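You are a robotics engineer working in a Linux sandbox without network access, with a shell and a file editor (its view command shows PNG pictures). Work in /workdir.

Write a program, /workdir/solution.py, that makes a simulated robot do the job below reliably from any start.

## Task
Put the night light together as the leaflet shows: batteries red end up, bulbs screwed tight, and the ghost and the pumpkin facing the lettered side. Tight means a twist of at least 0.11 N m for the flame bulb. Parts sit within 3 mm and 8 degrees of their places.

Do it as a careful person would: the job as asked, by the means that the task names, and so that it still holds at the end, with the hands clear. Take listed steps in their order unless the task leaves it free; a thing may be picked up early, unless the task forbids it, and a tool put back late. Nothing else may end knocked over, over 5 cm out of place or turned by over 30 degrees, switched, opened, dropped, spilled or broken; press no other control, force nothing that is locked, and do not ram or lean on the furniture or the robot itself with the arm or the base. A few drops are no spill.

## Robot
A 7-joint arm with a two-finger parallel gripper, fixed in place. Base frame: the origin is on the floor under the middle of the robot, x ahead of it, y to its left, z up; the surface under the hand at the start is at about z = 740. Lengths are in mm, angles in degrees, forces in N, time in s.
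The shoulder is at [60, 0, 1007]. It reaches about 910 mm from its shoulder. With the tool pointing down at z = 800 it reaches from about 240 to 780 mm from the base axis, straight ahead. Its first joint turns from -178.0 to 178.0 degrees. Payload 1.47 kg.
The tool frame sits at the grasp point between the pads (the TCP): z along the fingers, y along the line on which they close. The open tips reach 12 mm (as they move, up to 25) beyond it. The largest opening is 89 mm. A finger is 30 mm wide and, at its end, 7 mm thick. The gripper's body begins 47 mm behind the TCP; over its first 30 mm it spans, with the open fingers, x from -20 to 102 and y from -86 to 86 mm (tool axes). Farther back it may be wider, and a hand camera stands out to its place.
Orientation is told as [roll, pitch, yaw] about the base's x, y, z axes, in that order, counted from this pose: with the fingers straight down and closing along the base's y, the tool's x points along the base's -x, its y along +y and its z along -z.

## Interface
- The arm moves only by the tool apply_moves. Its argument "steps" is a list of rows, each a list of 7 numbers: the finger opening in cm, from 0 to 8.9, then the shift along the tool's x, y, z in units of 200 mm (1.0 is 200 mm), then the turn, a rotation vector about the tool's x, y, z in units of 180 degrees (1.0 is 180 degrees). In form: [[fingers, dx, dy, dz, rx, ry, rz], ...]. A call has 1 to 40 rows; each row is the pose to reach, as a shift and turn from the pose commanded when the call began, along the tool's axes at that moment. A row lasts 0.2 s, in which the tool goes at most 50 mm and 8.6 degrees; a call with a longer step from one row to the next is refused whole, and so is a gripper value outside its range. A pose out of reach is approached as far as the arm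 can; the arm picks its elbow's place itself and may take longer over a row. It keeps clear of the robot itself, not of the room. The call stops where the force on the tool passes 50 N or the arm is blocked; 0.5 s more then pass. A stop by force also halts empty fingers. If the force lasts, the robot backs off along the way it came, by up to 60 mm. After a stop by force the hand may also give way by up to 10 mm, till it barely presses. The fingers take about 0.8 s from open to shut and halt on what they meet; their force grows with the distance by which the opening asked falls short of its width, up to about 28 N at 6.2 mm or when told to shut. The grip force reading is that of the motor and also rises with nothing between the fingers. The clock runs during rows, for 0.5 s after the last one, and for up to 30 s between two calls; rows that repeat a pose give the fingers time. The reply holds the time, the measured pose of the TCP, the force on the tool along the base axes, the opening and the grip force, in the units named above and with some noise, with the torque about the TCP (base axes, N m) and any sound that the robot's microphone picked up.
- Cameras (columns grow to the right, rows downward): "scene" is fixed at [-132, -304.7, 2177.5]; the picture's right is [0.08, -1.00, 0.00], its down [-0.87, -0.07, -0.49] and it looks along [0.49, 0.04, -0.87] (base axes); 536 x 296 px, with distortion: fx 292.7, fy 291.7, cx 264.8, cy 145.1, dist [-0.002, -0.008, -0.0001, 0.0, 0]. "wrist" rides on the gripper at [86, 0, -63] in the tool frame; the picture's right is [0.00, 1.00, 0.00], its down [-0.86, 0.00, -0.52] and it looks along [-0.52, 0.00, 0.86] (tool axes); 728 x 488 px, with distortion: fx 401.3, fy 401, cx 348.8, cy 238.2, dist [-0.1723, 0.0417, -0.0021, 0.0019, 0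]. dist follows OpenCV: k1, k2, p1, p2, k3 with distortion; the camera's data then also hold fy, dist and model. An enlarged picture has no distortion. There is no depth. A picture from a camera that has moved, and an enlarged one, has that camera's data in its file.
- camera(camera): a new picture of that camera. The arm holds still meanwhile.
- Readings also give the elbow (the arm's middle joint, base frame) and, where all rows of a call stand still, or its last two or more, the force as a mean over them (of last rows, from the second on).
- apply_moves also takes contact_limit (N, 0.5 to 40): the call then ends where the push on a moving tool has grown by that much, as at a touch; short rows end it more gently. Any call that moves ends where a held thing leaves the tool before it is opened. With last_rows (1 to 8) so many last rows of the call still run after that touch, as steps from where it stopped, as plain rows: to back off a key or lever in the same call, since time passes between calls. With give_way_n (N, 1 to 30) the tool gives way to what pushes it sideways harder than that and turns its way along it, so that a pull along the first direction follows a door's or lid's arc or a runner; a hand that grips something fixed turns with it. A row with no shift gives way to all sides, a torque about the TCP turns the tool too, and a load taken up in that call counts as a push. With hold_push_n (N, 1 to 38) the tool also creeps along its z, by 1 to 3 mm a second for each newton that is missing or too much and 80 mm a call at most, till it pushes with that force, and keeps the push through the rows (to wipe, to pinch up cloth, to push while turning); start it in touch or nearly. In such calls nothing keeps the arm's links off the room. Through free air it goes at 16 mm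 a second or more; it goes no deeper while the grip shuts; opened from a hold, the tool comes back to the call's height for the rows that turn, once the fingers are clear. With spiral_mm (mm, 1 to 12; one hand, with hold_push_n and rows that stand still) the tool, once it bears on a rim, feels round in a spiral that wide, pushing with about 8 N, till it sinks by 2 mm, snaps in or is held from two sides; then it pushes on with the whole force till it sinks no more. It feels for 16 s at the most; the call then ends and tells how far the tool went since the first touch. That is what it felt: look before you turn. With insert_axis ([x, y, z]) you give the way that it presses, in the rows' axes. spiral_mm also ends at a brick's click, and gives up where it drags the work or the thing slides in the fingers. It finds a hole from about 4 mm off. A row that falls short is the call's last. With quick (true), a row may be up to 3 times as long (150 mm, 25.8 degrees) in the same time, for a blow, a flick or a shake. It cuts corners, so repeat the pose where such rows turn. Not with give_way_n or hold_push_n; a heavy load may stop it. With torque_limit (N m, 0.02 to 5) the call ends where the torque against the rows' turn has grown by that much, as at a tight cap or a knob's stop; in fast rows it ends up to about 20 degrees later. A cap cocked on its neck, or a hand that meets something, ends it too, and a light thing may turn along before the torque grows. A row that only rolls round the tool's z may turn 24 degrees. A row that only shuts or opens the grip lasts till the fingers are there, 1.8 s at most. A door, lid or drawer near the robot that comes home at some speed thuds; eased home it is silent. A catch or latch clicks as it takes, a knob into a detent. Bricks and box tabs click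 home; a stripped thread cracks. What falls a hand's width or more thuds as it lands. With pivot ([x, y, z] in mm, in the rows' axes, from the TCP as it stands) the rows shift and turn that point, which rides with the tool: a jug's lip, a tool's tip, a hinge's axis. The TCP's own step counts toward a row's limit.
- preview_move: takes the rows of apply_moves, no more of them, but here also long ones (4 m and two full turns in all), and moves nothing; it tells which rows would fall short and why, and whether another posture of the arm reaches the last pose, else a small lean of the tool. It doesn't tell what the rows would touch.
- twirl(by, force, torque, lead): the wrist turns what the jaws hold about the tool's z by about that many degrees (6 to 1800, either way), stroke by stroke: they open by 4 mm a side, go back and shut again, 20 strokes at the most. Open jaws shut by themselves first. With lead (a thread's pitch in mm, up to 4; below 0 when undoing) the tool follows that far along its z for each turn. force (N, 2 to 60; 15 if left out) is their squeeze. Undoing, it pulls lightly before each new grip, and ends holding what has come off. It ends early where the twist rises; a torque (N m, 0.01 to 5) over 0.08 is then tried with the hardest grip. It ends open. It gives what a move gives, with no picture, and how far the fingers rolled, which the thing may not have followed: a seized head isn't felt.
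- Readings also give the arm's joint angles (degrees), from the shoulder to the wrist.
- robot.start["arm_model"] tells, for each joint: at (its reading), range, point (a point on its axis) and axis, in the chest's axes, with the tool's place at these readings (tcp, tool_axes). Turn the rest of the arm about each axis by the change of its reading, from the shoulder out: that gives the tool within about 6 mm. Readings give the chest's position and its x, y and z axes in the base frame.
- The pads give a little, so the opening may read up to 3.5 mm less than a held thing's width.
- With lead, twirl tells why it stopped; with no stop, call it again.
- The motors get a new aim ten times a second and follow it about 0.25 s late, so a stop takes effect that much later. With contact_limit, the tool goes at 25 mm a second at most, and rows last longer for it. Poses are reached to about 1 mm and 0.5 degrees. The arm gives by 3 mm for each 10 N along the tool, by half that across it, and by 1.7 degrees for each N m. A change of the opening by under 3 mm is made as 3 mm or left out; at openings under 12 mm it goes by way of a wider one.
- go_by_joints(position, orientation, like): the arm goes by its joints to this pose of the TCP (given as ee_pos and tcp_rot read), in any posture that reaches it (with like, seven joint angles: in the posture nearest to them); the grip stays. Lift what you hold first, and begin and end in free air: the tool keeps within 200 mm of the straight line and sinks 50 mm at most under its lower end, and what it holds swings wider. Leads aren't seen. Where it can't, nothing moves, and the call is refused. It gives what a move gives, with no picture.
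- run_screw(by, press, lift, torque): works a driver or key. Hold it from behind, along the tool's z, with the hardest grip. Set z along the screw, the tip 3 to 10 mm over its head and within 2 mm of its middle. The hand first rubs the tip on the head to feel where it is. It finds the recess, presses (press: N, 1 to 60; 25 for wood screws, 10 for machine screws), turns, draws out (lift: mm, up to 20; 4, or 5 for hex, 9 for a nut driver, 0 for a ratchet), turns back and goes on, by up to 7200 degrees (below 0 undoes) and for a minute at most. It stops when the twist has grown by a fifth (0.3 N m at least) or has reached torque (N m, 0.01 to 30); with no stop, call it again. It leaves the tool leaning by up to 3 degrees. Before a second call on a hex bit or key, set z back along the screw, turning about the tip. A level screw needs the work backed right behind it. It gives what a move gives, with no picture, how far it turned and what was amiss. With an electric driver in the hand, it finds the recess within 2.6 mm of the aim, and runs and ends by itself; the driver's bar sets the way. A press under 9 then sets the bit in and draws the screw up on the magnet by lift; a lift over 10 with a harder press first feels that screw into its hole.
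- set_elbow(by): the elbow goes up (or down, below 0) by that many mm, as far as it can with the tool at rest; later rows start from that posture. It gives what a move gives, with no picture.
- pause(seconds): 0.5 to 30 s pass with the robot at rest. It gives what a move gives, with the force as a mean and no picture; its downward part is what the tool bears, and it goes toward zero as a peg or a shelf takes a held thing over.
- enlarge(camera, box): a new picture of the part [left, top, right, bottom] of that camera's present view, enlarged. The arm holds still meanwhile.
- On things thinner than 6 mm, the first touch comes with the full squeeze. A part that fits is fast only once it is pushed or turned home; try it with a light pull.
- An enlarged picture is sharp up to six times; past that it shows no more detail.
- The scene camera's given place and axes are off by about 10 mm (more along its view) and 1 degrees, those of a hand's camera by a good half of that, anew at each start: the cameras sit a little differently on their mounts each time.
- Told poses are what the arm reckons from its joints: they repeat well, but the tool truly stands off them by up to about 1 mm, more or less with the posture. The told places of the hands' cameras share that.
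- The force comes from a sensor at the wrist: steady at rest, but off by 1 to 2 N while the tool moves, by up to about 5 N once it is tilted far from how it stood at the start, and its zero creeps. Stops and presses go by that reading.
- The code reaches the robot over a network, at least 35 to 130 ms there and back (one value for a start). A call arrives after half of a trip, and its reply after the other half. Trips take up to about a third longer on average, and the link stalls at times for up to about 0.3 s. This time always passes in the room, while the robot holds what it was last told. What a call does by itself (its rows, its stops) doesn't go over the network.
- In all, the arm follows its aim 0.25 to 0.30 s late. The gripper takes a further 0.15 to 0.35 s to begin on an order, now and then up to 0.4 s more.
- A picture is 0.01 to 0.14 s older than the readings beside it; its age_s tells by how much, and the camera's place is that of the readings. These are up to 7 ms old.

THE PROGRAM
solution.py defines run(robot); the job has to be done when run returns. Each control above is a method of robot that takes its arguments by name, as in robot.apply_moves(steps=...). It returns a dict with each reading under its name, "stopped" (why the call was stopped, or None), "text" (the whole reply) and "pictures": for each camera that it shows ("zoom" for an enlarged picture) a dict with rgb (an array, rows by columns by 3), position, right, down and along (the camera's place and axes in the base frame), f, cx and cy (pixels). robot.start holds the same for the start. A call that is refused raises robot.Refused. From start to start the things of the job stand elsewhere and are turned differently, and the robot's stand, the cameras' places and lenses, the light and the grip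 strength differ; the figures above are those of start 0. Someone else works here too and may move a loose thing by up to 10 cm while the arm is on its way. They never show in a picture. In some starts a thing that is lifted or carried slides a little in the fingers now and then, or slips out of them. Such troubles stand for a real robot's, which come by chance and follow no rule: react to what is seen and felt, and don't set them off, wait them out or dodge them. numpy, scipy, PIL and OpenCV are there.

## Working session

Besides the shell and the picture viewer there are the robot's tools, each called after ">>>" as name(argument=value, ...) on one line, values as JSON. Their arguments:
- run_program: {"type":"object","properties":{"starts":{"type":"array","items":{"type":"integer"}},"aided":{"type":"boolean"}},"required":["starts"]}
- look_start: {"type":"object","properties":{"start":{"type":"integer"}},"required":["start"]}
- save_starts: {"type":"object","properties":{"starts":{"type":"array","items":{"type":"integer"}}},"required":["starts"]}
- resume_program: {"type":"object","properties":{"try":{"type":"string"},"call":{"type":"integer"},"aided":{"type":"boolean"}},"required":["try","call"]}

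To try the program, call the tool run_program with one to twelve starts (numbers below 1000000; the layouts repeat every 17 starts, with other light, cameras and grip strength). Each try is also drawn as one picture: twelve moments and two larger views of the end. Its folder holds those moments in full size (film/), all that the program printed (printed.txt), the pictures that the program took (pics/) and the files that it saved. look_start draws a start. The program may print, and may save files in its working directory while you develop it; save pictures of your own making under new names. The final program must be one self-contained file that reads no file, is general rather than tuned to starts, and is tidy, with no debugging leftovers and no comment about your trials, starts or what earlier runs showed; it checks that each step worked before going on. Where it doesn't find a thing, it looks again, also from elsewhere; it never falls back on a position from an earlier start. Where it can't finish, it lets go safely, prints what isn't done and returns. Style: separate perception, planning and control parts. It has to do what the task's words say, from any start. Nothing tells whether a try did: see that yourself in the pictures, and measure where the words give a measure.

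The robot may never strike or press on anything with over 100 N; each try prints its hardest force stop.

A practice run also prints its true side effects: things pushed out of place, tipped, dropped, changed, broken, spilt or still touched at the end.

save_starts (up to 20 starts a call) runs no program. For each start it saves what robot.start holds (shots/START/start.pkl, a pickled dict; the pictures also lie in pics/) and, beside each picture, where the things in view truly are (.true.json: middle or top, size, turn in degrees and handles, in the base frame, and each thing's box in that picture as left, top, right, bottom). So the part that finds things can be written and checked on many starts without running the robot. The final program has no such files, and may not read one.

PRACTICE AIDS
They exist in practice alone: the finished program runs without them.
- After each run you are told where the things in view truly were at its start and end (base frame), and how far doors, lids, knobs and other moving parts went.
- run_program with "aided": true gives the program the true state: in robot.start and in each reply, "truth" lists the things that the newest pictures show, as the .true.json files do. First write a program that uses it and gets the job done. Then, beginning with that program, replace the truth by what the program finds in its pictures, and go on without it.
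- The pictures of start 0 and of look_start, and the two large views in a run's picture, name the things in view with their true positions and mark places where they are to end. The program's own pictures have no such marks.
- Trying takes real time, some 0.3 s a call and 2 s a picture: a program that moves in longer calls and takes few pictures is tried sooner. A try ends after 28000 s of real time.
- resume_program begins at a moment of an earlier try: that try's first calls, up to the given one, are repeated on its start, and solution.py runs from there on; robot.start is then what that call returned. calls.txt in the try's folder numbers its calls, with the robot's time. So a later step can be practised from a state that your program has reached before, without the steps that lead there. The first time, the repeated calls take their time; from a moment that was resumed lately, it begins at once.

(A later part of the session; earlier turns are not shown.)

View /tmp/a.png

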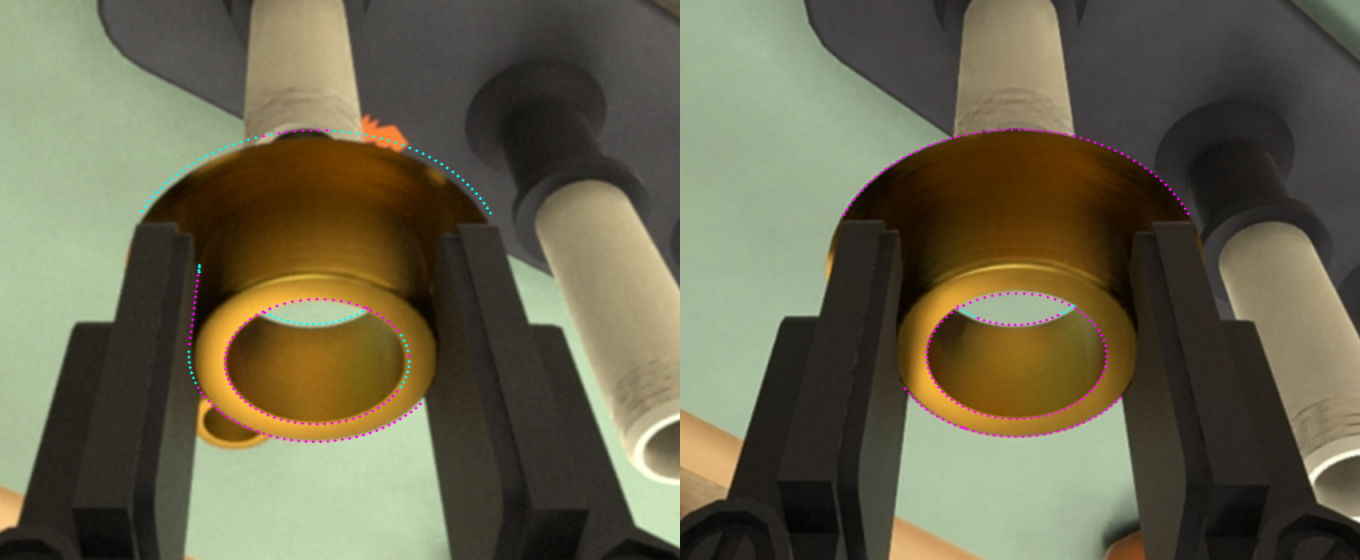

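```bash
cd /workdir; ls; ls src dev; wc -l src/*; cat dev/mk.sh; cat dev/drops.py; cat /tmp/b.py; echo ------; cat /tmp/c.py
```

```text
__pycache__
dev
pics
runs
shots
solution.py
src
start0
dev:
ba.py
base.py
data.py
drops.py
e1.py
e2.py
e3.py
e4.py
e5.py
e5lib.py
e6.py
e7.py
e8.py
e9.py
fit0.py
fit1.py
fit2.py
mk.sh
mont.py
replay.py
sub.py
t_cal.py
t_face.py
t_false.py
t_find.py
t_hand.py
t_lying.py
t_plan.py
t_reloc.py
t_stress.py
t_survey.py
t_true.py
tools.py
trace.py
xlib.py

src:
a_geom.py
b_models.py
c_view.py
d1_mat.py
d2_find.py
e_calib.py
f_kin.py
g_plan.py
h_grasp.py
k_hand.py
l_mover.py
m_scout.py
n_job.py
   215 src/a_geom.py
   236 src/b_models.py
   244 src/c_view.py
    58 src/d1_mat.py
   457 src/d2_find.py
    76 src/e_calib.py
    63 src/f_kin.py
   154 src/g_plan.py
   273 src/h_grasp.py
   117 src/k_hand.py
    84 src/l_mover.py
   185 src/m_scout.py
   281 src/n_job.py
  2443 total
#!/bin/bash
cd /workdir; cat src/*.py "$@" > solution.py; python3 -m py_compile solution.py

# ---- development: deliberate drops, and a shifted belief about the stand ----
_RNG=[None]; _DROPPED=[]
_take=Assembler.take
def _dtake(self,grasp):
    if _RNG[0] is None: _RNG[0]=np.random.default_rng(int(abs(self.hand.robot.start['ee_pos'][1])*10))
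    g=_RNG[0]; r=_take(self,grasp); k=grasp.thing.kind
    if r and k not in _DROPPED and grasp.fitting:
        _DROPPED.append(k)
        h=g.uniform(0,110); log('DROP',k,round(50+h))
        self.mover.shift(h*UP+1e-3)
        asked=self.hand.asked_opening; self.hand.asked_opening=asked+25
        d=level(g.uniform(0,360))*8+10*UP
        self.hand.send([self.hand.pose.shifted(i*d) for i in range(1,5)])
        self.hand.asked_opening=asked
        self.mover._watch_load('dropped')
    elif r and grasp.fitting and g.random()<.12:
        W=self.world; old=W.stand; W.move_stand(old.turned(turn(UP,g.uniform(-20,20)),old.p).shifted(level(g.uniform(0,360))*g.uniform(20,90))); log('SHIFT stand belief',W.stand.p-old.p)
    return r
Assembler.take=_dtake
exec(open('/workdir/dev/replay.py').read())
import re
V=[];F={}
for run in sorted(glob.glob('/workdir/runs/01[89]*')):
    r=os.path.basename(run)
    try: S={s['n']:s for s in snaps(r)['snaps']}
    except Exception: continue
    k=0
    for l in open(run+'/dev.log'):
        m=re.search(r"GRASP \w+ \d \('(\w+)', '(\w+)'.*pitch (\S+)'",l)
        if m: kind=m[1]; k=2*(m[1] in('collar','bulb') and m[2]=='fit'); pitch=abs(int(m[3])); h=None; first=True
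        if ' in_hand' in l and k:
            v,W=snap(r,int(l.split()[0])); h=h or W.load.held; V.append([kind,pitch,k,v,W,h,r,int(l.split()[0]),None]); k-=1
        if ' lower' in l and first:
            F.setdefault(kind,[]).append('True' in l); first=False
            if kind in ('collar','bulb'): V[-1][-1]='True' in l
print({k:(len(v),len(v)-sum(v)) for k,v in F.items()})
R={}
for kind,pitch,k,v,W,h,r,n,ok in V:
    v=__import__("copy").copy(v); sh=SHAPES[kind]; st=v.tool@h; p,s=fit_outline([v],[(sh,Pose())],st,near(st,(3,1,3),np.array([.1,.03,.1]),v.tool.R),W.solids(),spans=(3.,1.5,.8))
    q=v.tool.inverse()@p; row=[s,*(q.p-h.p),*turn_vector(swing(h.axis,q.axis))[:2]]; R.setdefault((kind,pitch>=15,k),[]).append(row)
    if ok is False: print('  failed',r,n,kind,pitch,np.array(row))
for k,v in R.items(): print(k,len(v),np.mean(v,0),'sd',np.std(v,0))
------
exec(open('/workdir/dev/replay.py').read())
import re
def gather(want,runs='01[89]*'):
  for run in sorted(glob.glob('/workdir/runs/'+runs)):
    r=os.path.basename(run)
    try: S={s['n']:s for s in snaps(r)['snaps']}
    except Exception: continue
    k=0
    for l in open(run+'/dev.log'):
        m=re.search(r"GRASP \w+ \d \('(\w+)', '(\w+)'.*pitch (\S+)'",l)
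        if m: k=2*(m[1]==want and m[2]=='fit' and abs(int(m[3]))<5); h=None
        if ' in_hand' in l and k:
            v,W=snap(r,int(l.split()[0])); h=h or W.load.held; k-=1
            if k==0: yield v,W,h,r
if __name__=='__main__':
  G={}; ims=[]; X=[]
  for i,(v,W,h,r) in enumerate(gather('collar')):
    sh=SHAPES['collar']; st=v.tool@h; p,s=fit_outline([v],[(sh,Pose())],st,near(st,(3,1,.01),np.array([.0001]*3),v.tool.R),W.solids(),spans=(3.,1.5,.8))
    X.append([s,*((v.tool.inverse()@p).p-h.p)])
    e=Edges(v,[(sh,Pose())],p,W.solids(),1.2); g,w=e.match(p,.6); out=np.sign(np.sum(e.across*(e.start-p(e.points*[0,0,1])),1))
    az=angle_between((e.start-p.p)*[1,1,0],(v.eye-p.p)*[1,1,0])
    for q,gg,ww,o,a in zip(e.points,g,w,out,az):
        if ww>.05: G.setdefault((round(np.hypot(*q[:2]),1),round(q[2],1) if q[2]>16.5 or q[2]<4.2 else 9,int(a//45)),[]).append(gg*o)
    if i in(3,20): ims.append(draw(v,[(sh,Pose())],p,sc=2)[200:900,300:1150].copy())
  print(np.mean(X,0),np.std(X,0))
  for k in sorted(G):
    if len(G[k])>100: print(k,len(G[k]),'%.2f +- %.2f'%(np.median(G[k]),np.std(G[k])))
  mont(ims,2,1,size=(680,560))
```

```bash
cd /workdir; cat src/a_geom.py src/b_models.py
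```

```text
"""Assembles the night light: drip collars, batteries, flame bulbs, shades.

Parts: geometry and models, perception, planning, control, the job.
Lengths are in mm and angles in degrees, in the robot's base frame.
"""
from functools import cache, cached_property
from itertools import combinations, product
from typing import NamedTuple

import cv2
import numpy as np
from scipy.ndimage import gaussian_filter1d, map_coordinates
from scipy.optimize import least_squares
from scipy.spatial.transform import Rotation

# =============================================================================
# Geometry and models
# =============================================================================

EX, EY, UP = np.eye(3)
TOOL_DOWN = np.diag([-1.0, 1.0, -1.0])

DESK_Z = 740.0
MAT_Z = 746.0
MAT_HALF = np.array([430.0, 160.0])


def unit(v):
    v = np.asarray(v, float)
    return v / np.maximum(np.linalg.norm(v, axis=-1, keepdims=True), 1e-12)


def turn(axis, degrees):
    return Rotation.from_rotvec(unit(axis) * degrees, degrees=True).as_matrix()


def turn_vector(R):
    return Rotation.from_matrix(R).as_rotvec(degrees=True)


def angle_between(a, b):
    return np.degrees(np.arccos(np.clip(np.sum(unit(a) * unit(b), axis=-1), -1, 1)))


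def heading(v):
    return np.degrees(np.arctan2(v[1], v[0]))


def level(degrees):
    return np.array([np.cos(np.radians(degrees)), np.sin(np.radians(degrees)), 0.0])


def wrap(degrees):
    return (degrees + 180.0) % 360.0 - 180.0


def swing(a, b):
    """The least rotation that takes direction a to direction b."""
    axis = np.cross(a, b)
    if np.linalg.norm(axis) < 1e-9:
        axis = np.cross(a, EY if abs(a[1]) < 0.9 else EX)
    return turn(axis, angle_between(a, b))


def box_distance(points, low, high):
    q = np.maximum(np.asarray(low) - points, points - np.asarray(high))
    return np.linalg.norm(np.maximum(q, 0), axis=-1) + np.minimum(q.max(axis=-1), 0)


def grid_points(xs, ys, zs):
    return np.stack(np.meshgrid(xs, ys, zs, indexing="ij"), -1).reshape(-1, 3)


def _ring(angles):
    return np.stack([np.cos(angles), np.sin(angles), np.zeros(len(angles))], 1)


CIRCLE = _ring(np.radians(np.arange(0, 360, 20)))


class Pose:
    """A place p and an orientation R."""

    def __init__(self, p=(0, 0, 0), R=None):
        self.p = np.array(p, float)
        self.R = np.eye(3) if R is None else np.array(R, float)

    def __matmul__(self, other):
        return Pose(self.p + self.R @ other.p, self.R @ other.R)

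    def __call__(self, points):
        return np.asarray(points, float) @ self.R.T + self.p

    def local(self, points):
        return (np.asarray(points, float) - self.p) @ self.R

    def inverse(self):
        return Pose(-self.R.T @ self.p, self.R.T)

    def shifted(self, by):
        return Pose(self.p + by, self.R)

    def turned(self, R, about):
        return Pose(about + R @ (self.p - about), R @ self.R)

    def upright(self):
        return Pose(self.p, swing(self.axis, UP) @ self.R)

    def close_to(self, other, distance, degrees):
        return (np.linalg.norm(other.p - self.p) < distance
                and np.linalg.norm(turn_vector(self.R.T @ other.R)) < degrees)

    @property
    def axis(self):
        return self.R[:, 2]


class Shape:
    """A solid of revolution about z.

    The profile runs counter-clockwise through (radius, height, paint, rim): the paint
    is that of the band up to the next corner; a rim shows as a line from any side.
    """

    CELL, MARGIN = 0.25, 6.0

    def __init__(self, *profile):
        self.corners = np.array([row[:2] for row in profile], float)
        self.paints = [row[2] for row in profile]
        self.rims = [len(row) > 3 for row in profile]
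        self.bands = np.roll(self.corners, -1, axis=0) - self.corners
        self.normals = unit(self.bands[:, ::-1] * [1, -1])
        self.radius = self.corners[:, 0].max()
        self.low, self.height = self.corners[:, 1].min(), self.corners[:, 1].max()
        self.middle = np.array([0, 0, (self.low + self.height) / 2])
        self.reach = np.hypot(self.corners[:, 0], self.corners[:, 1] - self.middle[2]).max()
        self.cloud = self.surface(4.0)[0]

    def rest_height(self, tilt):
        """The height of the middle over a surface on which the shape lies at this tilt."""
        down = [np.sin(np.radians(tilt)), -np.cos(np.radians(tilt))]
        return ((self.corners - [0, self.middle[2]]) @ down).max()

    def side_radius(self, heights):
        rising = [i for i, band in enumerate(self.bands) if band[1] > 0 and self.paints[i]]
        side = self.corners[rising[0]:rising[-1] + 2]
        return np.interp(heights, side[:, 1], side[:, 0])

    @cached_property
    def _field(self):
        r = np.arange(0, self.radius + self.MARGIN, self.CELL)
        h = np.arange(self.low - self.MARGIN, self.height + self.MARGIN, self.CELL)
        grid = np.stack(np.meshgrid(r, h, indexing="ij"), -1)
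        nearest = np.full(grid.shape[:2], np.inf)
        inside = np.zeros(grid.shape[:2], bool)
        for corner, band in zip(self.corners, self.bands):
            if corner[0] == 0 and band[0] == 0:
                continue
            d = grid - corner
            t = np.clip(d @ band / (band @ band), 0, 1)
            nearest = np.minimum(nearest, np.linalg.norm(d - t[..., None] * band, axis=-1))
            if band[1]:
                t = (d[..., 1] + 1e-6) / band[1]
                inside ^= (t >= 0) & (t < 1) & (d[..., 0] < t * band[0])
        return np.where(inside, -nearest, nearest)

    def distance(self, points):
        """Signed distance of points (in the shape's frame) from the surface."""
        at = np.stack([np.hypot(points[..., 0], points[..., 1]),
                       points[..., 2] - self.low + self.MARGIN]) / self.CELL
        top = np.reshape(self._field.shape, (2,) + (1,) * (at.ndim - 1)) - 1
        kept = np.clip(at, 0, top)
        near = map_coordinates(self._field, kept, order=1, mode="nearest")
        beyond = np.linalg.norm(at - kept, axis=0) * self.CELL
        return np.where(beyond > 0, np.hypot(near + 0.7 * beyond, 0.7 * beyond), near)

    def surface(self, spacing):
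        """Points spread over the surface, with their normals and paints."""
        points, normals, paints = [], [], []
        for corner, band, normal, paint in zip(self.corners, self.bands, self.normals,
                                               self.paints):
            count = max(1, round(np.linalg.norm(band) / spacing))
            for t in (np.arange(count) + 0.5) / count if paint else ():
                r, h = corner + t * band
                n = max(3, round(2 * np.pi * r / spacing))
                ring = _ring((np.arange(n) + t) * 2 * np.pi / n)
                points.append(r * ring + h * UP)
                normals.append(normal[0] * ring + normal[1] * UP)
                paints += [paint] * n
        return np.vstack(points), np.vstack(normals), np.array(paints)

    def outline(self, eye, spacing):
        """Points and tangents of the rims and contours for an eye in the shape's frame."""
        points, tangents = [], []
        for i, ((r, h), band, normal) in enumerate(zip(self.corners, self.bands, self.normals)):
            if r > 0 and (self.paints[i] or self.paints[i - 1]):
                n = max(8, round(2 * np.pi * r / spacing))
                ring = _ring(np.arange(n) * 2 * np.pi / n)
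                sight = np.stack([ring @ eye - r, np.full(n, eye[2] - h)], 1)
                keep = self.rims[i] | ((sight @ normal > 0) != (sight @ self.normals[i - 1] > 0))
                points.append(r * ring[keep] + h * UP)
                tangents.append(np.cross(UP, ring[keep]))
            if not self.paints[i] or normal[0] < 0.05:
                continue
            cosine = (r - normal[1] * (eye[2] - h) / normal[0]) / max(np.hypot(*eye[:2]), 1e-6)
            if abs(cosine) < 1:
                n = max(1, round(np.linalg.norm(band) / spacing))
                along = (r, h) + ((np.arange(n) + 0.5) / n)[:, None] * band
                sides = np.arctan2(eye[1], eye[0]) + np.arccos(cosine) * np.array([-1, 1])
                for out in _ring(sides):
                    points.append(along[:, :1] * out + along[:, 1:] * UP)
                    tangents.append(np.tile(unit(band[0] * out + band[1] * UP), (n, 1)))
        return np.vstack(points), np.vstack(tangents)


RIM = True
SHAPES = {
    "collar": Shape((11.74, 0, "gold", RIM), (22, 0, "gold"), (26.95, 3.7, "gold"),
                    (26.95, 4.1, "gold"), (22, 1.5, "gold"), (16.45, 1.5, "gold"),
                    (16.45, 16.6, "gold"), (15.5, 17.4, "gold"), (11.74, 17.4, "gold", RIM)),
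    "battery": Shape((0, 0, "white"), (6.3, 0, "white"), (6.97, 0.7, "blue", RIM),
                     (6.97, 38.4, "red", RIM), (6.97, 47.9, "white"), (6.5, 48.7, "white", RIM),
                     (2.5, 48.7, None), (2.5, 50, None), (0, 50, None)),
    "bulb": Shape((0, 20, None), (12.6, 20, None), (12.6, 0, "white", RIM),
                  (15.15, 0, "white", RIM), (15.47, 2, "white"), (15.47, 21.2, "white"),
                  (14.7, 23.8, "white"), (8.5, 23.8, "white"), (8.5, 34, "white", RIM),
                  (6.1, 34, "gold"), (7.95, 40.9, "gold"), (6.65, 48, "gold"),
                  (0.8, 59.7, "gold"), (0, 59.7, None)),
    "ghost": Shape((0, 40, None), (10, 40, None), (10, 0, "white", RIM), (22, 0, "white"),
                   (23.3, 1, "white"), (22.3, 21.2, "white"), (20.9, 39.4, "white"),
                   (17.2, 50.6, "white"), (11.25, 56.8, "white"), (5.7, 59.4, "white"),
                   (0, 60, None)),
    "pumpkin": Shape((0, 40, None), (10, 40, None), (10, 0, "orange", RIM), (18, 0, "orange"),
                     (24.7, 8.5, "orange"), (26.9, 20.4, "orange"), (25.2, 33.7, "orange"),
                     (22.1, 39.7, "orange"), (12, 46, "orange"), (3.8, 46, "green"),
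                     (2.9, 55.6, "green"), (0, 55.6, None)),
    "corn": Shape((0, 40, None), (10, 40, None), (10, 0, "gold", RIM), (22, 0, "gold"),
                  (23.5, 1.4, "gold"), (24, 16.2, "orange", RIM), (20.4, 30.6, "orange"),
                  (16, 42.7, "white", RIM), (10.7, 54.4, "white"), (4, 61.6, "white"),
                  (0, 61.6, None)),
    "cup": Shape((0, 0, None), (14, 0, "wood", RIM), (14, 16, "wood", RIM),
                 (7.7, 16, None, RIM), (7.7, 1, None), (0, 1, None)),
}


class Kind(NamedTuple):
    count: int
    paint: str  # the paint by which it is spotted
    rests: tuple  # the tilts at which it comes to rest
    width: float = 0.0  # between the pads
    band: tuple = ()  # lowest, best and highest height at which the pads hold it
    heights: tuple = ()  # of its foot over the tube's top: entering, engaged, let go, seated


KINDS = {
    "collar": Kind(3, "gold", (0, 180), 33, (3, 12, 17), (0, -20, -61.8, -61.8)),
    "battery": Kind(3, "blue", (0, 90, 180), 14, (2, 42, 48), (0, -18, -43, -43)),
    "bulb": Kind(3, "white", (0, 90, 110), 31, (2, 13, 21), (6, -3.5, -6, -12)),
    "ghost": Kind(1, "white", (0, 94), 46, (10, 19, 28), (48, 18.5, 12.2, 12.2)),
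    "pumpkin": Kind(1, "orange", (0, 90, 140), 53, (12, 19, 27), (48, 18.5, 12.2, 12.2)),
    "corn": Kind(1, "orange", (0, 105), 48, (5, 12, 19), (48, 18.5, 12.2, 12.2)),
    "cup": Kind(3, "wood", (0,)),
}

SHADES = ("ghost", "pumpkin", "corn")
THREAD_PITCH = 2.0
TIGHTENING_TORQUE = 0.2  # N m, with a good margin over the 0.11 that is asked for

# The dark marks on one half of each face, as polygons of (degrees from the middle, height).
FACES = {
    "ghost": [(19.7, 32.7) + CIRCLE[:, :2] * (9.8, 5.7), (0, 18.3) + CIRCLE[:, :2] * (11, 5.9)],
    "pumpkin": [np.array([(8, 27), (36, 27), (19.5, 37.6)]),
                np.array([(0, 22.3), (15.5, 18.9), (38.5, 22.2), (19, 9.8), (0, 12.4)])],
}

TUBE = Shape((0, -61.8, None), (11.2, -61.8, "white", RIM), (11.2, -2.0, "white"),
             (10.1, 0, "white"), (8.6, 0, None, RIM), (8.6, -46, None), (0, -46, None))
POST = Shape((0, -30, None), (14, -30, "dark"), (19.5, -20, "dark"), (16, 0, "dark"), (0, 0, None))
STAND_HALF, STAND_THICKNESS = np.array([125.0, 45.0]), 20.0
# In the stand's frame the lettered side is -y; the tubes run from left to right as seen from it.
TUBE_TOPS = np.array([[-80, 0, 102.0], [0, 0, 127.0], [80, 0, 102.0]])
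BATS = np.array([[-40, -27, STAND_THICKNESS], [40, -27, STAND_THICKNESS]])
STAND_BODY = [(TUBE, Pose(top)) for top in TUBE_TOPS]

# The leaflet's frame lies in the middle of its foot, with y away from the reader.
LEAFLET_HALF_WIDTH, LEAFLET_TOP = 210.0, np.array([0.0, 140.0, 265.0])


def tip_depth(opening):
    """How far the finger tips stand beyond the TCP at this opening."""
    return np.sqrt(55.0 ** 2 - (opening / 2 - 9.0) ** 2) - 30.0


def finger_boxes(opening):
    """The fingers as boxes (low and high corner) in the tool frame."""
    tip, inner = tip_depth(opening), opening / 2
    boxes = []
    for half_width, thick, start, end in ((15, 7, 0, 45), (12, 13, 11, 45), (17, 24, 40, 60)):
        for y in ((inner, inner + thick), (-inner - thick, -inner)):
            boxes.append(((-half_width, y[0], tip - end), (half_width, y[1], tip - start)))
    return boxes


def hand_boxes(opening):
    """Fingers, links, palm, body, camera, its bar and the box behind, grown by safety margins."""
    inner, wide = max(opening / 2, 12), max(opening / 2 + 42, 62)
    links = max(tip_depth(opening) - 57, -40)
    rest = [((-20, inner, -95), (20, wide, links)), ((-20, -wide, -95), (20, -inner, links)),
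            ((-20, -wide, -95), (20, wide, -45)), ((-38, -54, -250), (38, 54, -75)),
            ((68, -16, -88), (103, 16, -46)), ((30, -10, -125), (85, 10, -62)),
            ((-70, -20, -135), (-30, 20, -77))]
    boxes = np.array(finger_boxes(opening) + rest, float)
    margins = np.array([0, 0, 0.5, 0.5, 1, 1, 1, 1, 1, 3, 2, 2, 3])[:, None]
    return boxes[:, 0] - margins, boxes[:, 1] + margins


class Thing:
    """A part, or a cup of the mat. A face looks along -y of the pose."""

    def __init__(self, kind, pose):
        self.kind, self.shape, self.pose = kind, SHAPES[kind], pose
        self.tube = None  # the tube that it was put on
        self.held = None  # its pose in the tool's frame, while the hand holds it
        self.face_known = kind not in FACES
        self.spin = 0.0  # by which a face is knowingly put on wrong, to be turned afterwards
        self.tight = kind != "bulb"
        self.checked = False  # seen to sit in its place
        self.parked = False  # put down on the mat for a better grasp
        self.failures = []  # the tool's orientations in which taking it has failed

    @property
    def middle(self):
        return self.pose(self.shape.middle)

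    @property
    def tilt(self):
        return angle_between(self.pose.axis, UP)

    @property
    def body(self):
        return [(self.shape, Pose())]

    @property
    def cloud(self):
        return self.pose(self.shape.cloud)


class World:
    """What is known of the desk."""

    def __init__(self):
        self.mat = self.stand = self.leaflet = None
        self.stand_lost = False
        self.things = []
        self.losses = []  # where things were last seen that have to be found again
        self.doubts = []  # things that a nearer look didn't bear out

    def lose(self, thing):
        self.things.remove(thing)
        self.losses.append(thing.middle)

    def doubt(self, thing):
        self.lose(thing)
        self.doubts.append(thing)

    @property
    def decoys(self):
        """What was doubted twice in the same place."""
        return [a for a, b in combinations(self.doubts, 2)
                if np.linalg.norm(a.middle - b.middle) < 15]

    @property
    def load(self):
        return next((thing for thing in self.things if thing.held is not None), None)

    def loose(self, kind=None):
        return [thing for thing in self.things
                if thing.tube is None and thing.held is None and kind in (None, thing.kind)]

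    def on_tube(self, tube, kind=None):
        return [thing for thing in self.things if thing.tube == tube and kind in (None, thing.kind)]

    def perched(self, thing):
        """Whether a thing sits well above the desk, as on a tube."""
        return (thing.cloud[:, 2] - self.support(thing.cloud)).min() > 12

    def tube_top(self, tube):
        return self.stand @ Pose(TUBE_TOPS[tube])

    def missing(self, kind):
        return KINDS[kind].count - sum(thing.kind == kind for thing in self.things)

    @property
    def complete(self):
        return not self.stand_lost and not any(self.missing(k) for k in KINDS if k != "cup")

    def move_stand(self, pose):
        """Gives the stand a new pose; what sits on it goes along."""
        for thing in self.things:
            if thing.tube is not None:
                thing.pose = pose @ self.stand.inverse() @ thing.pose
        self.stand, self.stand_lost = pose, False

    def near_mat(self, points, margin):
        return np.all(np.abs(self.mat.local(points)[..., :2]) < MAT_HALF + margin, axis=-1)

    def support(self, points, slack=0.0):
        """The height of the desk, the mat or the stand's plate under these points."""
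        if self.mat is None:
            return np.full(np.shape(points)[:-1], MAT_Z)
        height = np.where(self.near_mat(points, slack), MAT_Z, DESK_Z)
        if self.stand is not None:
            on_plate = plate_distance(self.stand.local(points)) < slack
            height = np.where(on_plate, MAT_Z + STAND_THICKNESS, height)
        return height

    def solids(self, without=()):
        solids = [(thing.shape, thing.pose) for thing in self.things
                  if thing not in without and thing.held is None]
        if self.stand is not None:
            solids += [(TUBE, self.stand @ Pose(top)) for top in TUBE_TOPS]
            solids += [(POST, self.stand @ Pose(top + TUBE.low * UP)) for top in TUBE_TOPS]
        return solids

    def obstacles(self, without=()):
        """Points on everything that stands on the desk."""
        clouds = [np.zeros((0, 3))]
        clouds += [pose(shape.cloud) for shape, pose in self.solids(without)]
        if self.stand is not None:
            clouds.append(self.stand(plate_points(4.0)))
        if self.leaflet is not None:
            clouds.append(self.leaflet(leaflet_points(10.0, margin=2.0)))
        return np.vstack(clouds)


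def plate_distance(points):
    """The level distance of points (in the stand's frame) from the rounded plate."""
    return box_distance(points[..., :2], 25 - STAND_HALF, STAND_HALF - 25) - 25


def plate_points(spacing):
    xs, ys = (np.linspace(-half, half, round(2 * half / spacing) + 1) for half in STAND_HALF)
    points = grid_points(xs, ys, [STAND_THICKNESS])
    return points[plate_distance(points) < 0.1]


def leaflet_points(spacing, margin=0.0):
    half, length = LEAFLET_HALF_WIDTH + margin, np.linalg.norm(LEAFLET_TOP) + margin
    sheet = grid_points(np.linspace(-half, half, round(2 * half / spacing) + 1),
                        np.linspace(0, length, round(length / spacing) + 1), [0])
    return sheet[:, :1] * EX + sheet[:, 1:2] * unit(LEAFLET_TOP) - margin * EY
```

```bash
cd /workdir; cat src/c_view.py src/d1_mat.py
```

```text
# =============================================================================
# Perception
# =============================================================================

# Mean and spread of log(red / green), log(green / blue) and log(brightness) for each paint,
# with the white balance that gives the mat its own colour.
MAT_COLOUR = np.array([140.0, 155.0, 128.0])
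PAINTS = {
    "mat": ((-0.10, 0.17, 5.0), (0.022, 0.025, 0.35)),
    "wood": ((0.22, 0.37, 4.9), (0.04, 0.06, 0.35)),
    "white": ((0.05, 0.14, 5.25), (0.035, 0.05, 0.3)),
    "gold": ((0.27, 0.92, 4.4), (0.10, 0.23, 0.55)),
    "orange": ((0.58, 0.92, 4.65), (0.07, 0.22, 0.3)),
    "blue": ((-0.16, -0.28, 4.1), (0.12, 0.12, 0.35)),
    "red": ((0.75, 0.13, 4.45), (0.2, 0.13, 0.3)),
    "green": ((-0.05, 0.62, 4.15), (0.1, 0.13, 0.3)),
    "dark": ((0.03, 0.02, 3.9), (0.05, 0.06, 0.4)),
}
LAYERS = list(PAINTS) + ["print"]


def log_colour(rgb, blur):
    r, g, b = np.moveaxis(np.log(cv2.GaussianBlur(np.float32(rgb), (0, 0), blur) + 15), -1, 0)
    return np.stack([r - g, g - b, (r + g + b) / 3])


def paint_layers(rgb, balance):
    """For each pixel, how likely it shows each paint; 'print' is all but mat and wood."""
    colour = log_colour(rgb * balance, 0.7)
    likely = [(1 + sum(((c - m) / s) ** 2 for c, m, s in zip(colour, mean, spread)) / 5) ** -4
              / float(np.prod(spread)) for mean, spread in PAINTS.values()]
    total = sum(likely) + 1.0
    layers = [each / total for each in likely]
    return np.stack(layers + [1 - layers[0] - layers[1]])


class Calibration:
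    """How the wrist camera truly sits on its mount, and how it renders colours."""

    def __init__(self):
        self.mount_error = Pose()
        self.balance = np.ones(3)


class View:
    """A picture of the wrist camera."""

    def __init__(self, picture, tool, opening, calibration):
        self.rgb = np.ascontiguousarray(picture["rgb"])
        self.size = np.array(self.rgb.shape[1::-1])
        self.f = np.array([picture["f"], picture.get("fy", picture["f"])])
        self.centre = np.array([picture["cx"], picture["cy"]])
        self.dist = np.array(picture.get("dist", np.zeros(5)), float)
        axes = np.array([picture["right"], picture["down"], picture["along"]]).T
        self.told = Pose(picture["position"], Rotation.from_matrix(axes).as_matrix())
        self.tool, self.opening, self.calibration = tool, opening, calibration

    @property
    def camera(self):
        return self.told @ self.calibration.mount_error

    @property
    def eye(self):
        return self.camera.p

    def project(self, points):
        q = self.camera.local(points)
        depth = np.maximum(q[..., 2], 1e-3)
        x, y = np.clip(q[..., 0] / depth, -1.6, 1.6), np.clip(q[..., 1] / depth, -1.6, 1.6)
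        k1, k2, p1, p2 = self.dist[:4]
        r2 = x * x + y * y
        radial = 1 + k1 * r2 + k2 * r2 * r2
        return np.stack([x * radial + 2 * p1 * x * y + p2 * (r2 + 2 * x * x),
                         y * radial + 2 * p2 * x * y + p1 * (r2 + 2 * y * y)],
                        -1) * self.f + self.centre

    def directions(self, pixels):
        """Unit rays through these pixels, in the camera's frame."""
        K = np.array([[self.f[0], 0, self.centre[0]], [0, self.f[1], self.centre[1]], [0, 0, 1]])
        flat = cv2.undistortPointsIter(np.asarray(pixels, float).reshape(-1, 1, 2), K, self.dist,
                                       None, None, (cv2.TERM_CRITERIA_COUNT, 20, 0))[:, 0]
        return unit(np.c_[flat, np.ones(len(flat))])

    def on_level(self, pixels, z):
        """Where the rays through these pixels meet the height z."""
        rays = self.directions(pixels) @ self.camera.R.T
        return self.eye + rays * ((z - self.eye[2]) / np.minimum(rays[:, 2], -1e-3))[:, None]

    def framed(self, pixels, border=2):
        return np.all((pixels >= border) & (pixels <= self.size - 1 - border), axis=-1)

    def behind_fingers(self, points, margin=1.0):
        eye = self.tool.local(self.eye)
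        rays = self.tool.local(points) - eye
        rays = np.where(np.abs(rays) < 1e-9, 1e-9, rays)
        hidden = np.zeros(rays.shape[:-1], bool)
        for low, high in finger_boxes(self.opening):
            t1 = (np.array(low) - margin - eye) / rays
            t2 = (np.array(high) + margin - eye) / rays
            enter, leave = np.minimum(t1, t2).max(-1), np.maximum(t1, t2).min(-1)
            hidden |= (enter < leave) & (enter < 1) & (leave > 0)
        return hidden

    def sees(self, points, solids=(), margin=1.0):
        """Which points lie in the picture, hidden neither by the fingers nor by these solids."""
        seen = self.framed(self.project(points)) & ~self.behind_fingers(points, margin)
        rays = unit(self.eye - points)
        for shape, pose in solids:
            to_middle = pose(shape.middle) - points
            along = np.sum(to_middle * rays, axis=1)
            near = seen & (along > -shape.reach) & (
                np.sum(to_middle ** 2, axis=1) - along ** 2 < shape.reach ** 2)
            if near.any():
                first = np.maximum(along[near] - shape.reach, 0.5)[:, None]
                t = first + (along[near, None] + shape.reach - first) * np.linspace(0, 1, 50) ** 1.3
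                march = points[near, None] + t[..., None] * rays[near, None]
                seen[near] = shape.distance(pose.local(march)).min(axis=1) > -0.12
        return seen

    def silhouette(self, clouds, margin):
        """A mask of the pixels that these convex clouds cover, grown by a margin in mm."""
        mask = np.zeros(self.rgb.shape[:2], np.uint8)
        for cloud in clouds:
            q = self.camera.local(cloud)
            shown = (q[:, 2] > 5) & (np.abs(q[:, :2]).max(axis=1) < 1.6 * q[:, 2])
            if shown.sum() > 2:
                hull = cv2.convexHull(self.project(cloud[shown]).round().astype(np.int32))
                cv2.fillConvexPoly(mask, hull, 1)
                width = 2 * margin * self.f[0] / np.median(q[shown, 2])
                cv2.polylines(mask, [hull], True, 1, int(np.clip(width, 1, 200)))
        return mask > 0

    @cached_property
    def finger_mask(self):
        corners = grid_points(*[np.linspace(0, 1, 4)] * 3)
        return self.silhouette([self.tool(low + corners * np.subtract(high, low))
                                for low, high in finger_boxes(self.opening)], 1.0)

    @cached_property
    def contrast(self):
        """Brightness and two colour differences."""
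        mix = np.array([[0.33, 0.33, 0.33], [1.2, -1.2, 0], [0.5, 0.5, -1.0]], np.float32)
        return cv2.GaussianBlur(self.rgb.astype(np.float32) @ mix.T, (0, 0), 0.8)

    @cached_property
    def paints(self):
        return paint_layers(self.rgb, self.calibration.balance)

    def paint(self, *names):
        return sum(self.paints[LAYERS.index(name)] for name in names)


def sample(image, pixels):
    at = pixels.astype(np.float32)
    return cv2.remap(image, at[..., 0], at[..., 1], cv2.INTER_LINEAR,
                     borderMode=cv2.BORDER_REPLICATE)


class Edges:
    """The outline of a body in one view, with the picture's edges found across it."""

    def __init__(self, view, body, pose, others, span):
        solids = [(shape, pose @ place) for shape, place in body]
        pixel = np.linalg.norm(solids[0][1].p - view.eye) / view.f[0]
        points, tangents = [], []
        for shape, place in solids:
            p, t = shape.outline(place.local(view.eye), max(1.0, 2 * pixel))
            points.append(place(p))
            tangents.append(t @ place.R.T)
        points, tangents = np.vstack(points), np.vstack(tangents)
        across = np.cross(unit(points - view.eye), tangents)
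        keep = np.linalg.norm(across, axis=1) > 0.15
        keep[keep] = view.sees(points[keep], solids + list(others))
        self.pixel, self.eye = pixel, view.eye
        self.start, self.across = points[keep], unit(across[keep])
        self.points = pose.local(self.start)
        self.offsets = self.strength = np.zeros((0, 1))
        if keep.any():
            paints = {paint for shape, _ in body for paint in shape.paints if paint in PAINTS}
            self._search(view, tangents[keep], span, view.paint(*paints))

    def _search(self, view, tangents, span, own_paint):
        step = max(0.7 * self.pixel, span / 40)
        offsets = np.arange(-np.ceil(span / step) - 2, np.ceil(span / step) + 3) * step
        line = self.start[:, None] + offsets[:, None] * self.across[:, None]
        side = max(0.3, self.pixel) * tangents[:, None]
        colour = sum(sample(view.contrast, view.project(line + k * side)) for k in (-1, 0, 1)) / 3
        slope = np.linalg.norm(colour[:, 2:] - colour[:, :-2], axis=2)
        before, here, after = slope[:, :-2], slope[:, 1:-1], slope[:, 2:]
        peak = (here >= before) & (here > after) & (here > 4.0)
        peak &= view.framed(view.project(line[:, 2:-2]))
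        shift = 0.5 * (before - after) / np.minimum(before - 2 * here + after, -1e-6)
        self.offsets = offsets[2:-2] + step * np.clip(shift, -0.5, 0.5)
        aside = 2.5 * step * self.across[:, None]
        own = np.maximum(*(sample(own_paint, view.project(line[:, 2:-2] + k * aside))
                           for k in (-1, 1)))
        self.strength = np.where(peak, here / (here + 25.0) * np.minimum(0.15 + 1.2 * own, 1), 0.0)

    def match(self, pose, spread):
        """Each outline point's gap to its likeliest edge, and how much that counts."""
        moved = np.sum((pose(self.points) - self.start) * self.across, axis=1)
        gaps = self.offsets - moved[:, None]
        weight = self.strength / (1 + (gaps / max(spread, 0.7 * self.pixel)) ** 2) ** 2
        rows, best = np.arange(len(gaps)), weight.argmax(axis=1)
        return gaps[rows, best], weight[rows, best]


def fit_outline(views, body, pose, prior, others=(), spans=(4.0, 2.0, 1.0)):
    """Moves a body, a list of (shape, place), until its outline lies on the views' edges.

    prior(pose) gives misfits, in standard deviations, with what else is known.
    Returns the pose and the share of the outline that found an edge.
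    """
    middle = np.mean([place(shape.middle) for shape, place in body], axis=0)
    round_body = all(np.hypot(*place.p[:2]) < 5 for _, place in body)

    def nudged(base, d):
        return base.turned(Rotation.from_rotvec(d[3:]).as_matrix(), base(middle)).shifted(d[:3])

    for span in spans:
        edges = [Edges(view, body, pose, others, 1.3 * span) for view in views]
        edges = [e for e in edges if len(e.points)]
        if not edges:
            return pose, 0.0
        for spread in span * np.array([1, 0.8, 0.6, 0.45, 0.35, 0.28, 0.25]):
            misfit = prior(pose)
            J = np.stack([(prior(nudged(pose, d)) - misfit) / 1e-4 for d in 1e-4 * np.eye(6)], 1)
            H = J.T @ J + np.diag([0.05, 0.05, 0.05, 30, 30, 30])
            H[3:, 3:] += 1e9 * round_body * np.outer(pose.axis, pose.axis)
            g = -J.T @ misfit
            for e in edges:
                gaps, weight = e.match(pose, spread)
                J = np.c_[e.across, np.cross(pose(e.points) - pose(middle), e.across)]
                weight = weight / (0.25 ** 2 + e.pixel ** 2 + 0.2 * spread ** 2)
                H += J.T @ (J * weight[:, None])
                g += J.T @ (weight * gaps)
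            pose = nudged(pose, np.linalg.solve(H, g))
    found = []
    for e in edges:
        gaps, weight = e.match(pose, 0.4)
        found.append((np.abs(gaps) < max(0.45, e.pixel)) & (weight > 0.05))
    return pose, float(np.concatenate(found).mean())


PLAN_CELL = 3.0
PLAN_POINTS = grid_points(np.arange(-500, 1150, PLAN_CELL), np.arange(-1050, 1050, PLAN_CELL), [0])
PLAN_POINTS = PLAN_POINTS.reshape(550, 700, 3)


def mat_masks(views):
    """The pixels in the greenest of the colours that cover much of these views."""
    red, yellow, light = np.stack([log_colour(view.rgb, 1.5) for view in views], axis=1)
    counts, reds, yellows = np.histogram2d(red[light > 4.3], yellow[light > 4.3], 80,
                                           [(-0.4, 0.4), (-0.2, 0.6)])
    counts = cv2.GaussianBlur(counts, (0, 0), 1.5)
    i, j = np.nonzero((counts >= cv2.dilate(counts, np.ones((7, 7)))) & (counts > red.size / 2000))
    mat_red, mat_yellow = min(zip(reds[i], yellows[j]), default=(-0.1, 0.17),
                              key=lambda colour: 2 * colour[0] - colour[1])
    return ((np.abs(red - mat_red) < 0.075) & (light > 4.0)
            & (yellow - red > max(mat_yellow - mat_red - 0.09, 0.1)))


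def plan_votes(views, masks, z):
    """For each cell of a floor plan at height z: how many views see it, how many in the mask."""
    points = PLAN_POINTS + z * UP
    seen, marked = np.zeros((2,) + points.shape[:2])
    for view, mask in zip(views, masks):
        pixels = view.project(points)
        visible = view.framed(pixels)
        visible[visible] = ~view.behind_fingers(points[visible], margin=6.0)
        seen += visible
        marked += visible & (sample(mask.astype(np.float32), pixels) > 0.5)
    return seen, marked


def largest_patch(mask):
    count, labels, stats, _ = cv2.connectedComponentsWithStats(mask.astype(np.uint8))
    return labels == 1 + stats[1:, cv2.CC_STAT_AREA].argmax() if count > 1 else mask


def find_mat(views):
    """The pose of the part of the mat that is seen (y away from the robot), and if that is all."""
    seen, green = plan_votes(views, mat_masks(views), MAT_Z)
    mask = cv2.morphologyEx((green > 0.45 * seen).astype(np.uint8), cv2.MORPH_OPEN, np.ones((5, 5)))
    _, labels, stats, _ = cv2.connectedComponentsWithStats(mask)
    mask[stats[labels, cv2.CC_STAT_AREA] < 400] = 0
    points = PLAN_POINTS[largest_patch(cv2.dilate(mask, np.ones((45, 45))) > 0) & (mask > 0)]
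    if len(points) < 500:
        return None, False
    middle, size, angle = cv2.minAreaRect(points[:, :2].astype(np.float32))
    angle += 90 * (size[0] < size[1])
    angle += 180 * (level(angle + 90)[:2] @ middle < 0)
    whole = np.all(np.abs(np.sort(size)[::-1] - 2 * MAT_HALF) < 30)
    return Pose([*middle, MAT_Z], turn(UP, angle)), bool(whole)


def white_balance(views):
    """The gains that give the mat its own colour."""
    colour = np.median(np.array([view.rgb for view in views])[mat_masks(views)], axis=0)
    return MAT_COLOUR / MAT_COLOUR[1] * colour[1] / colour
```

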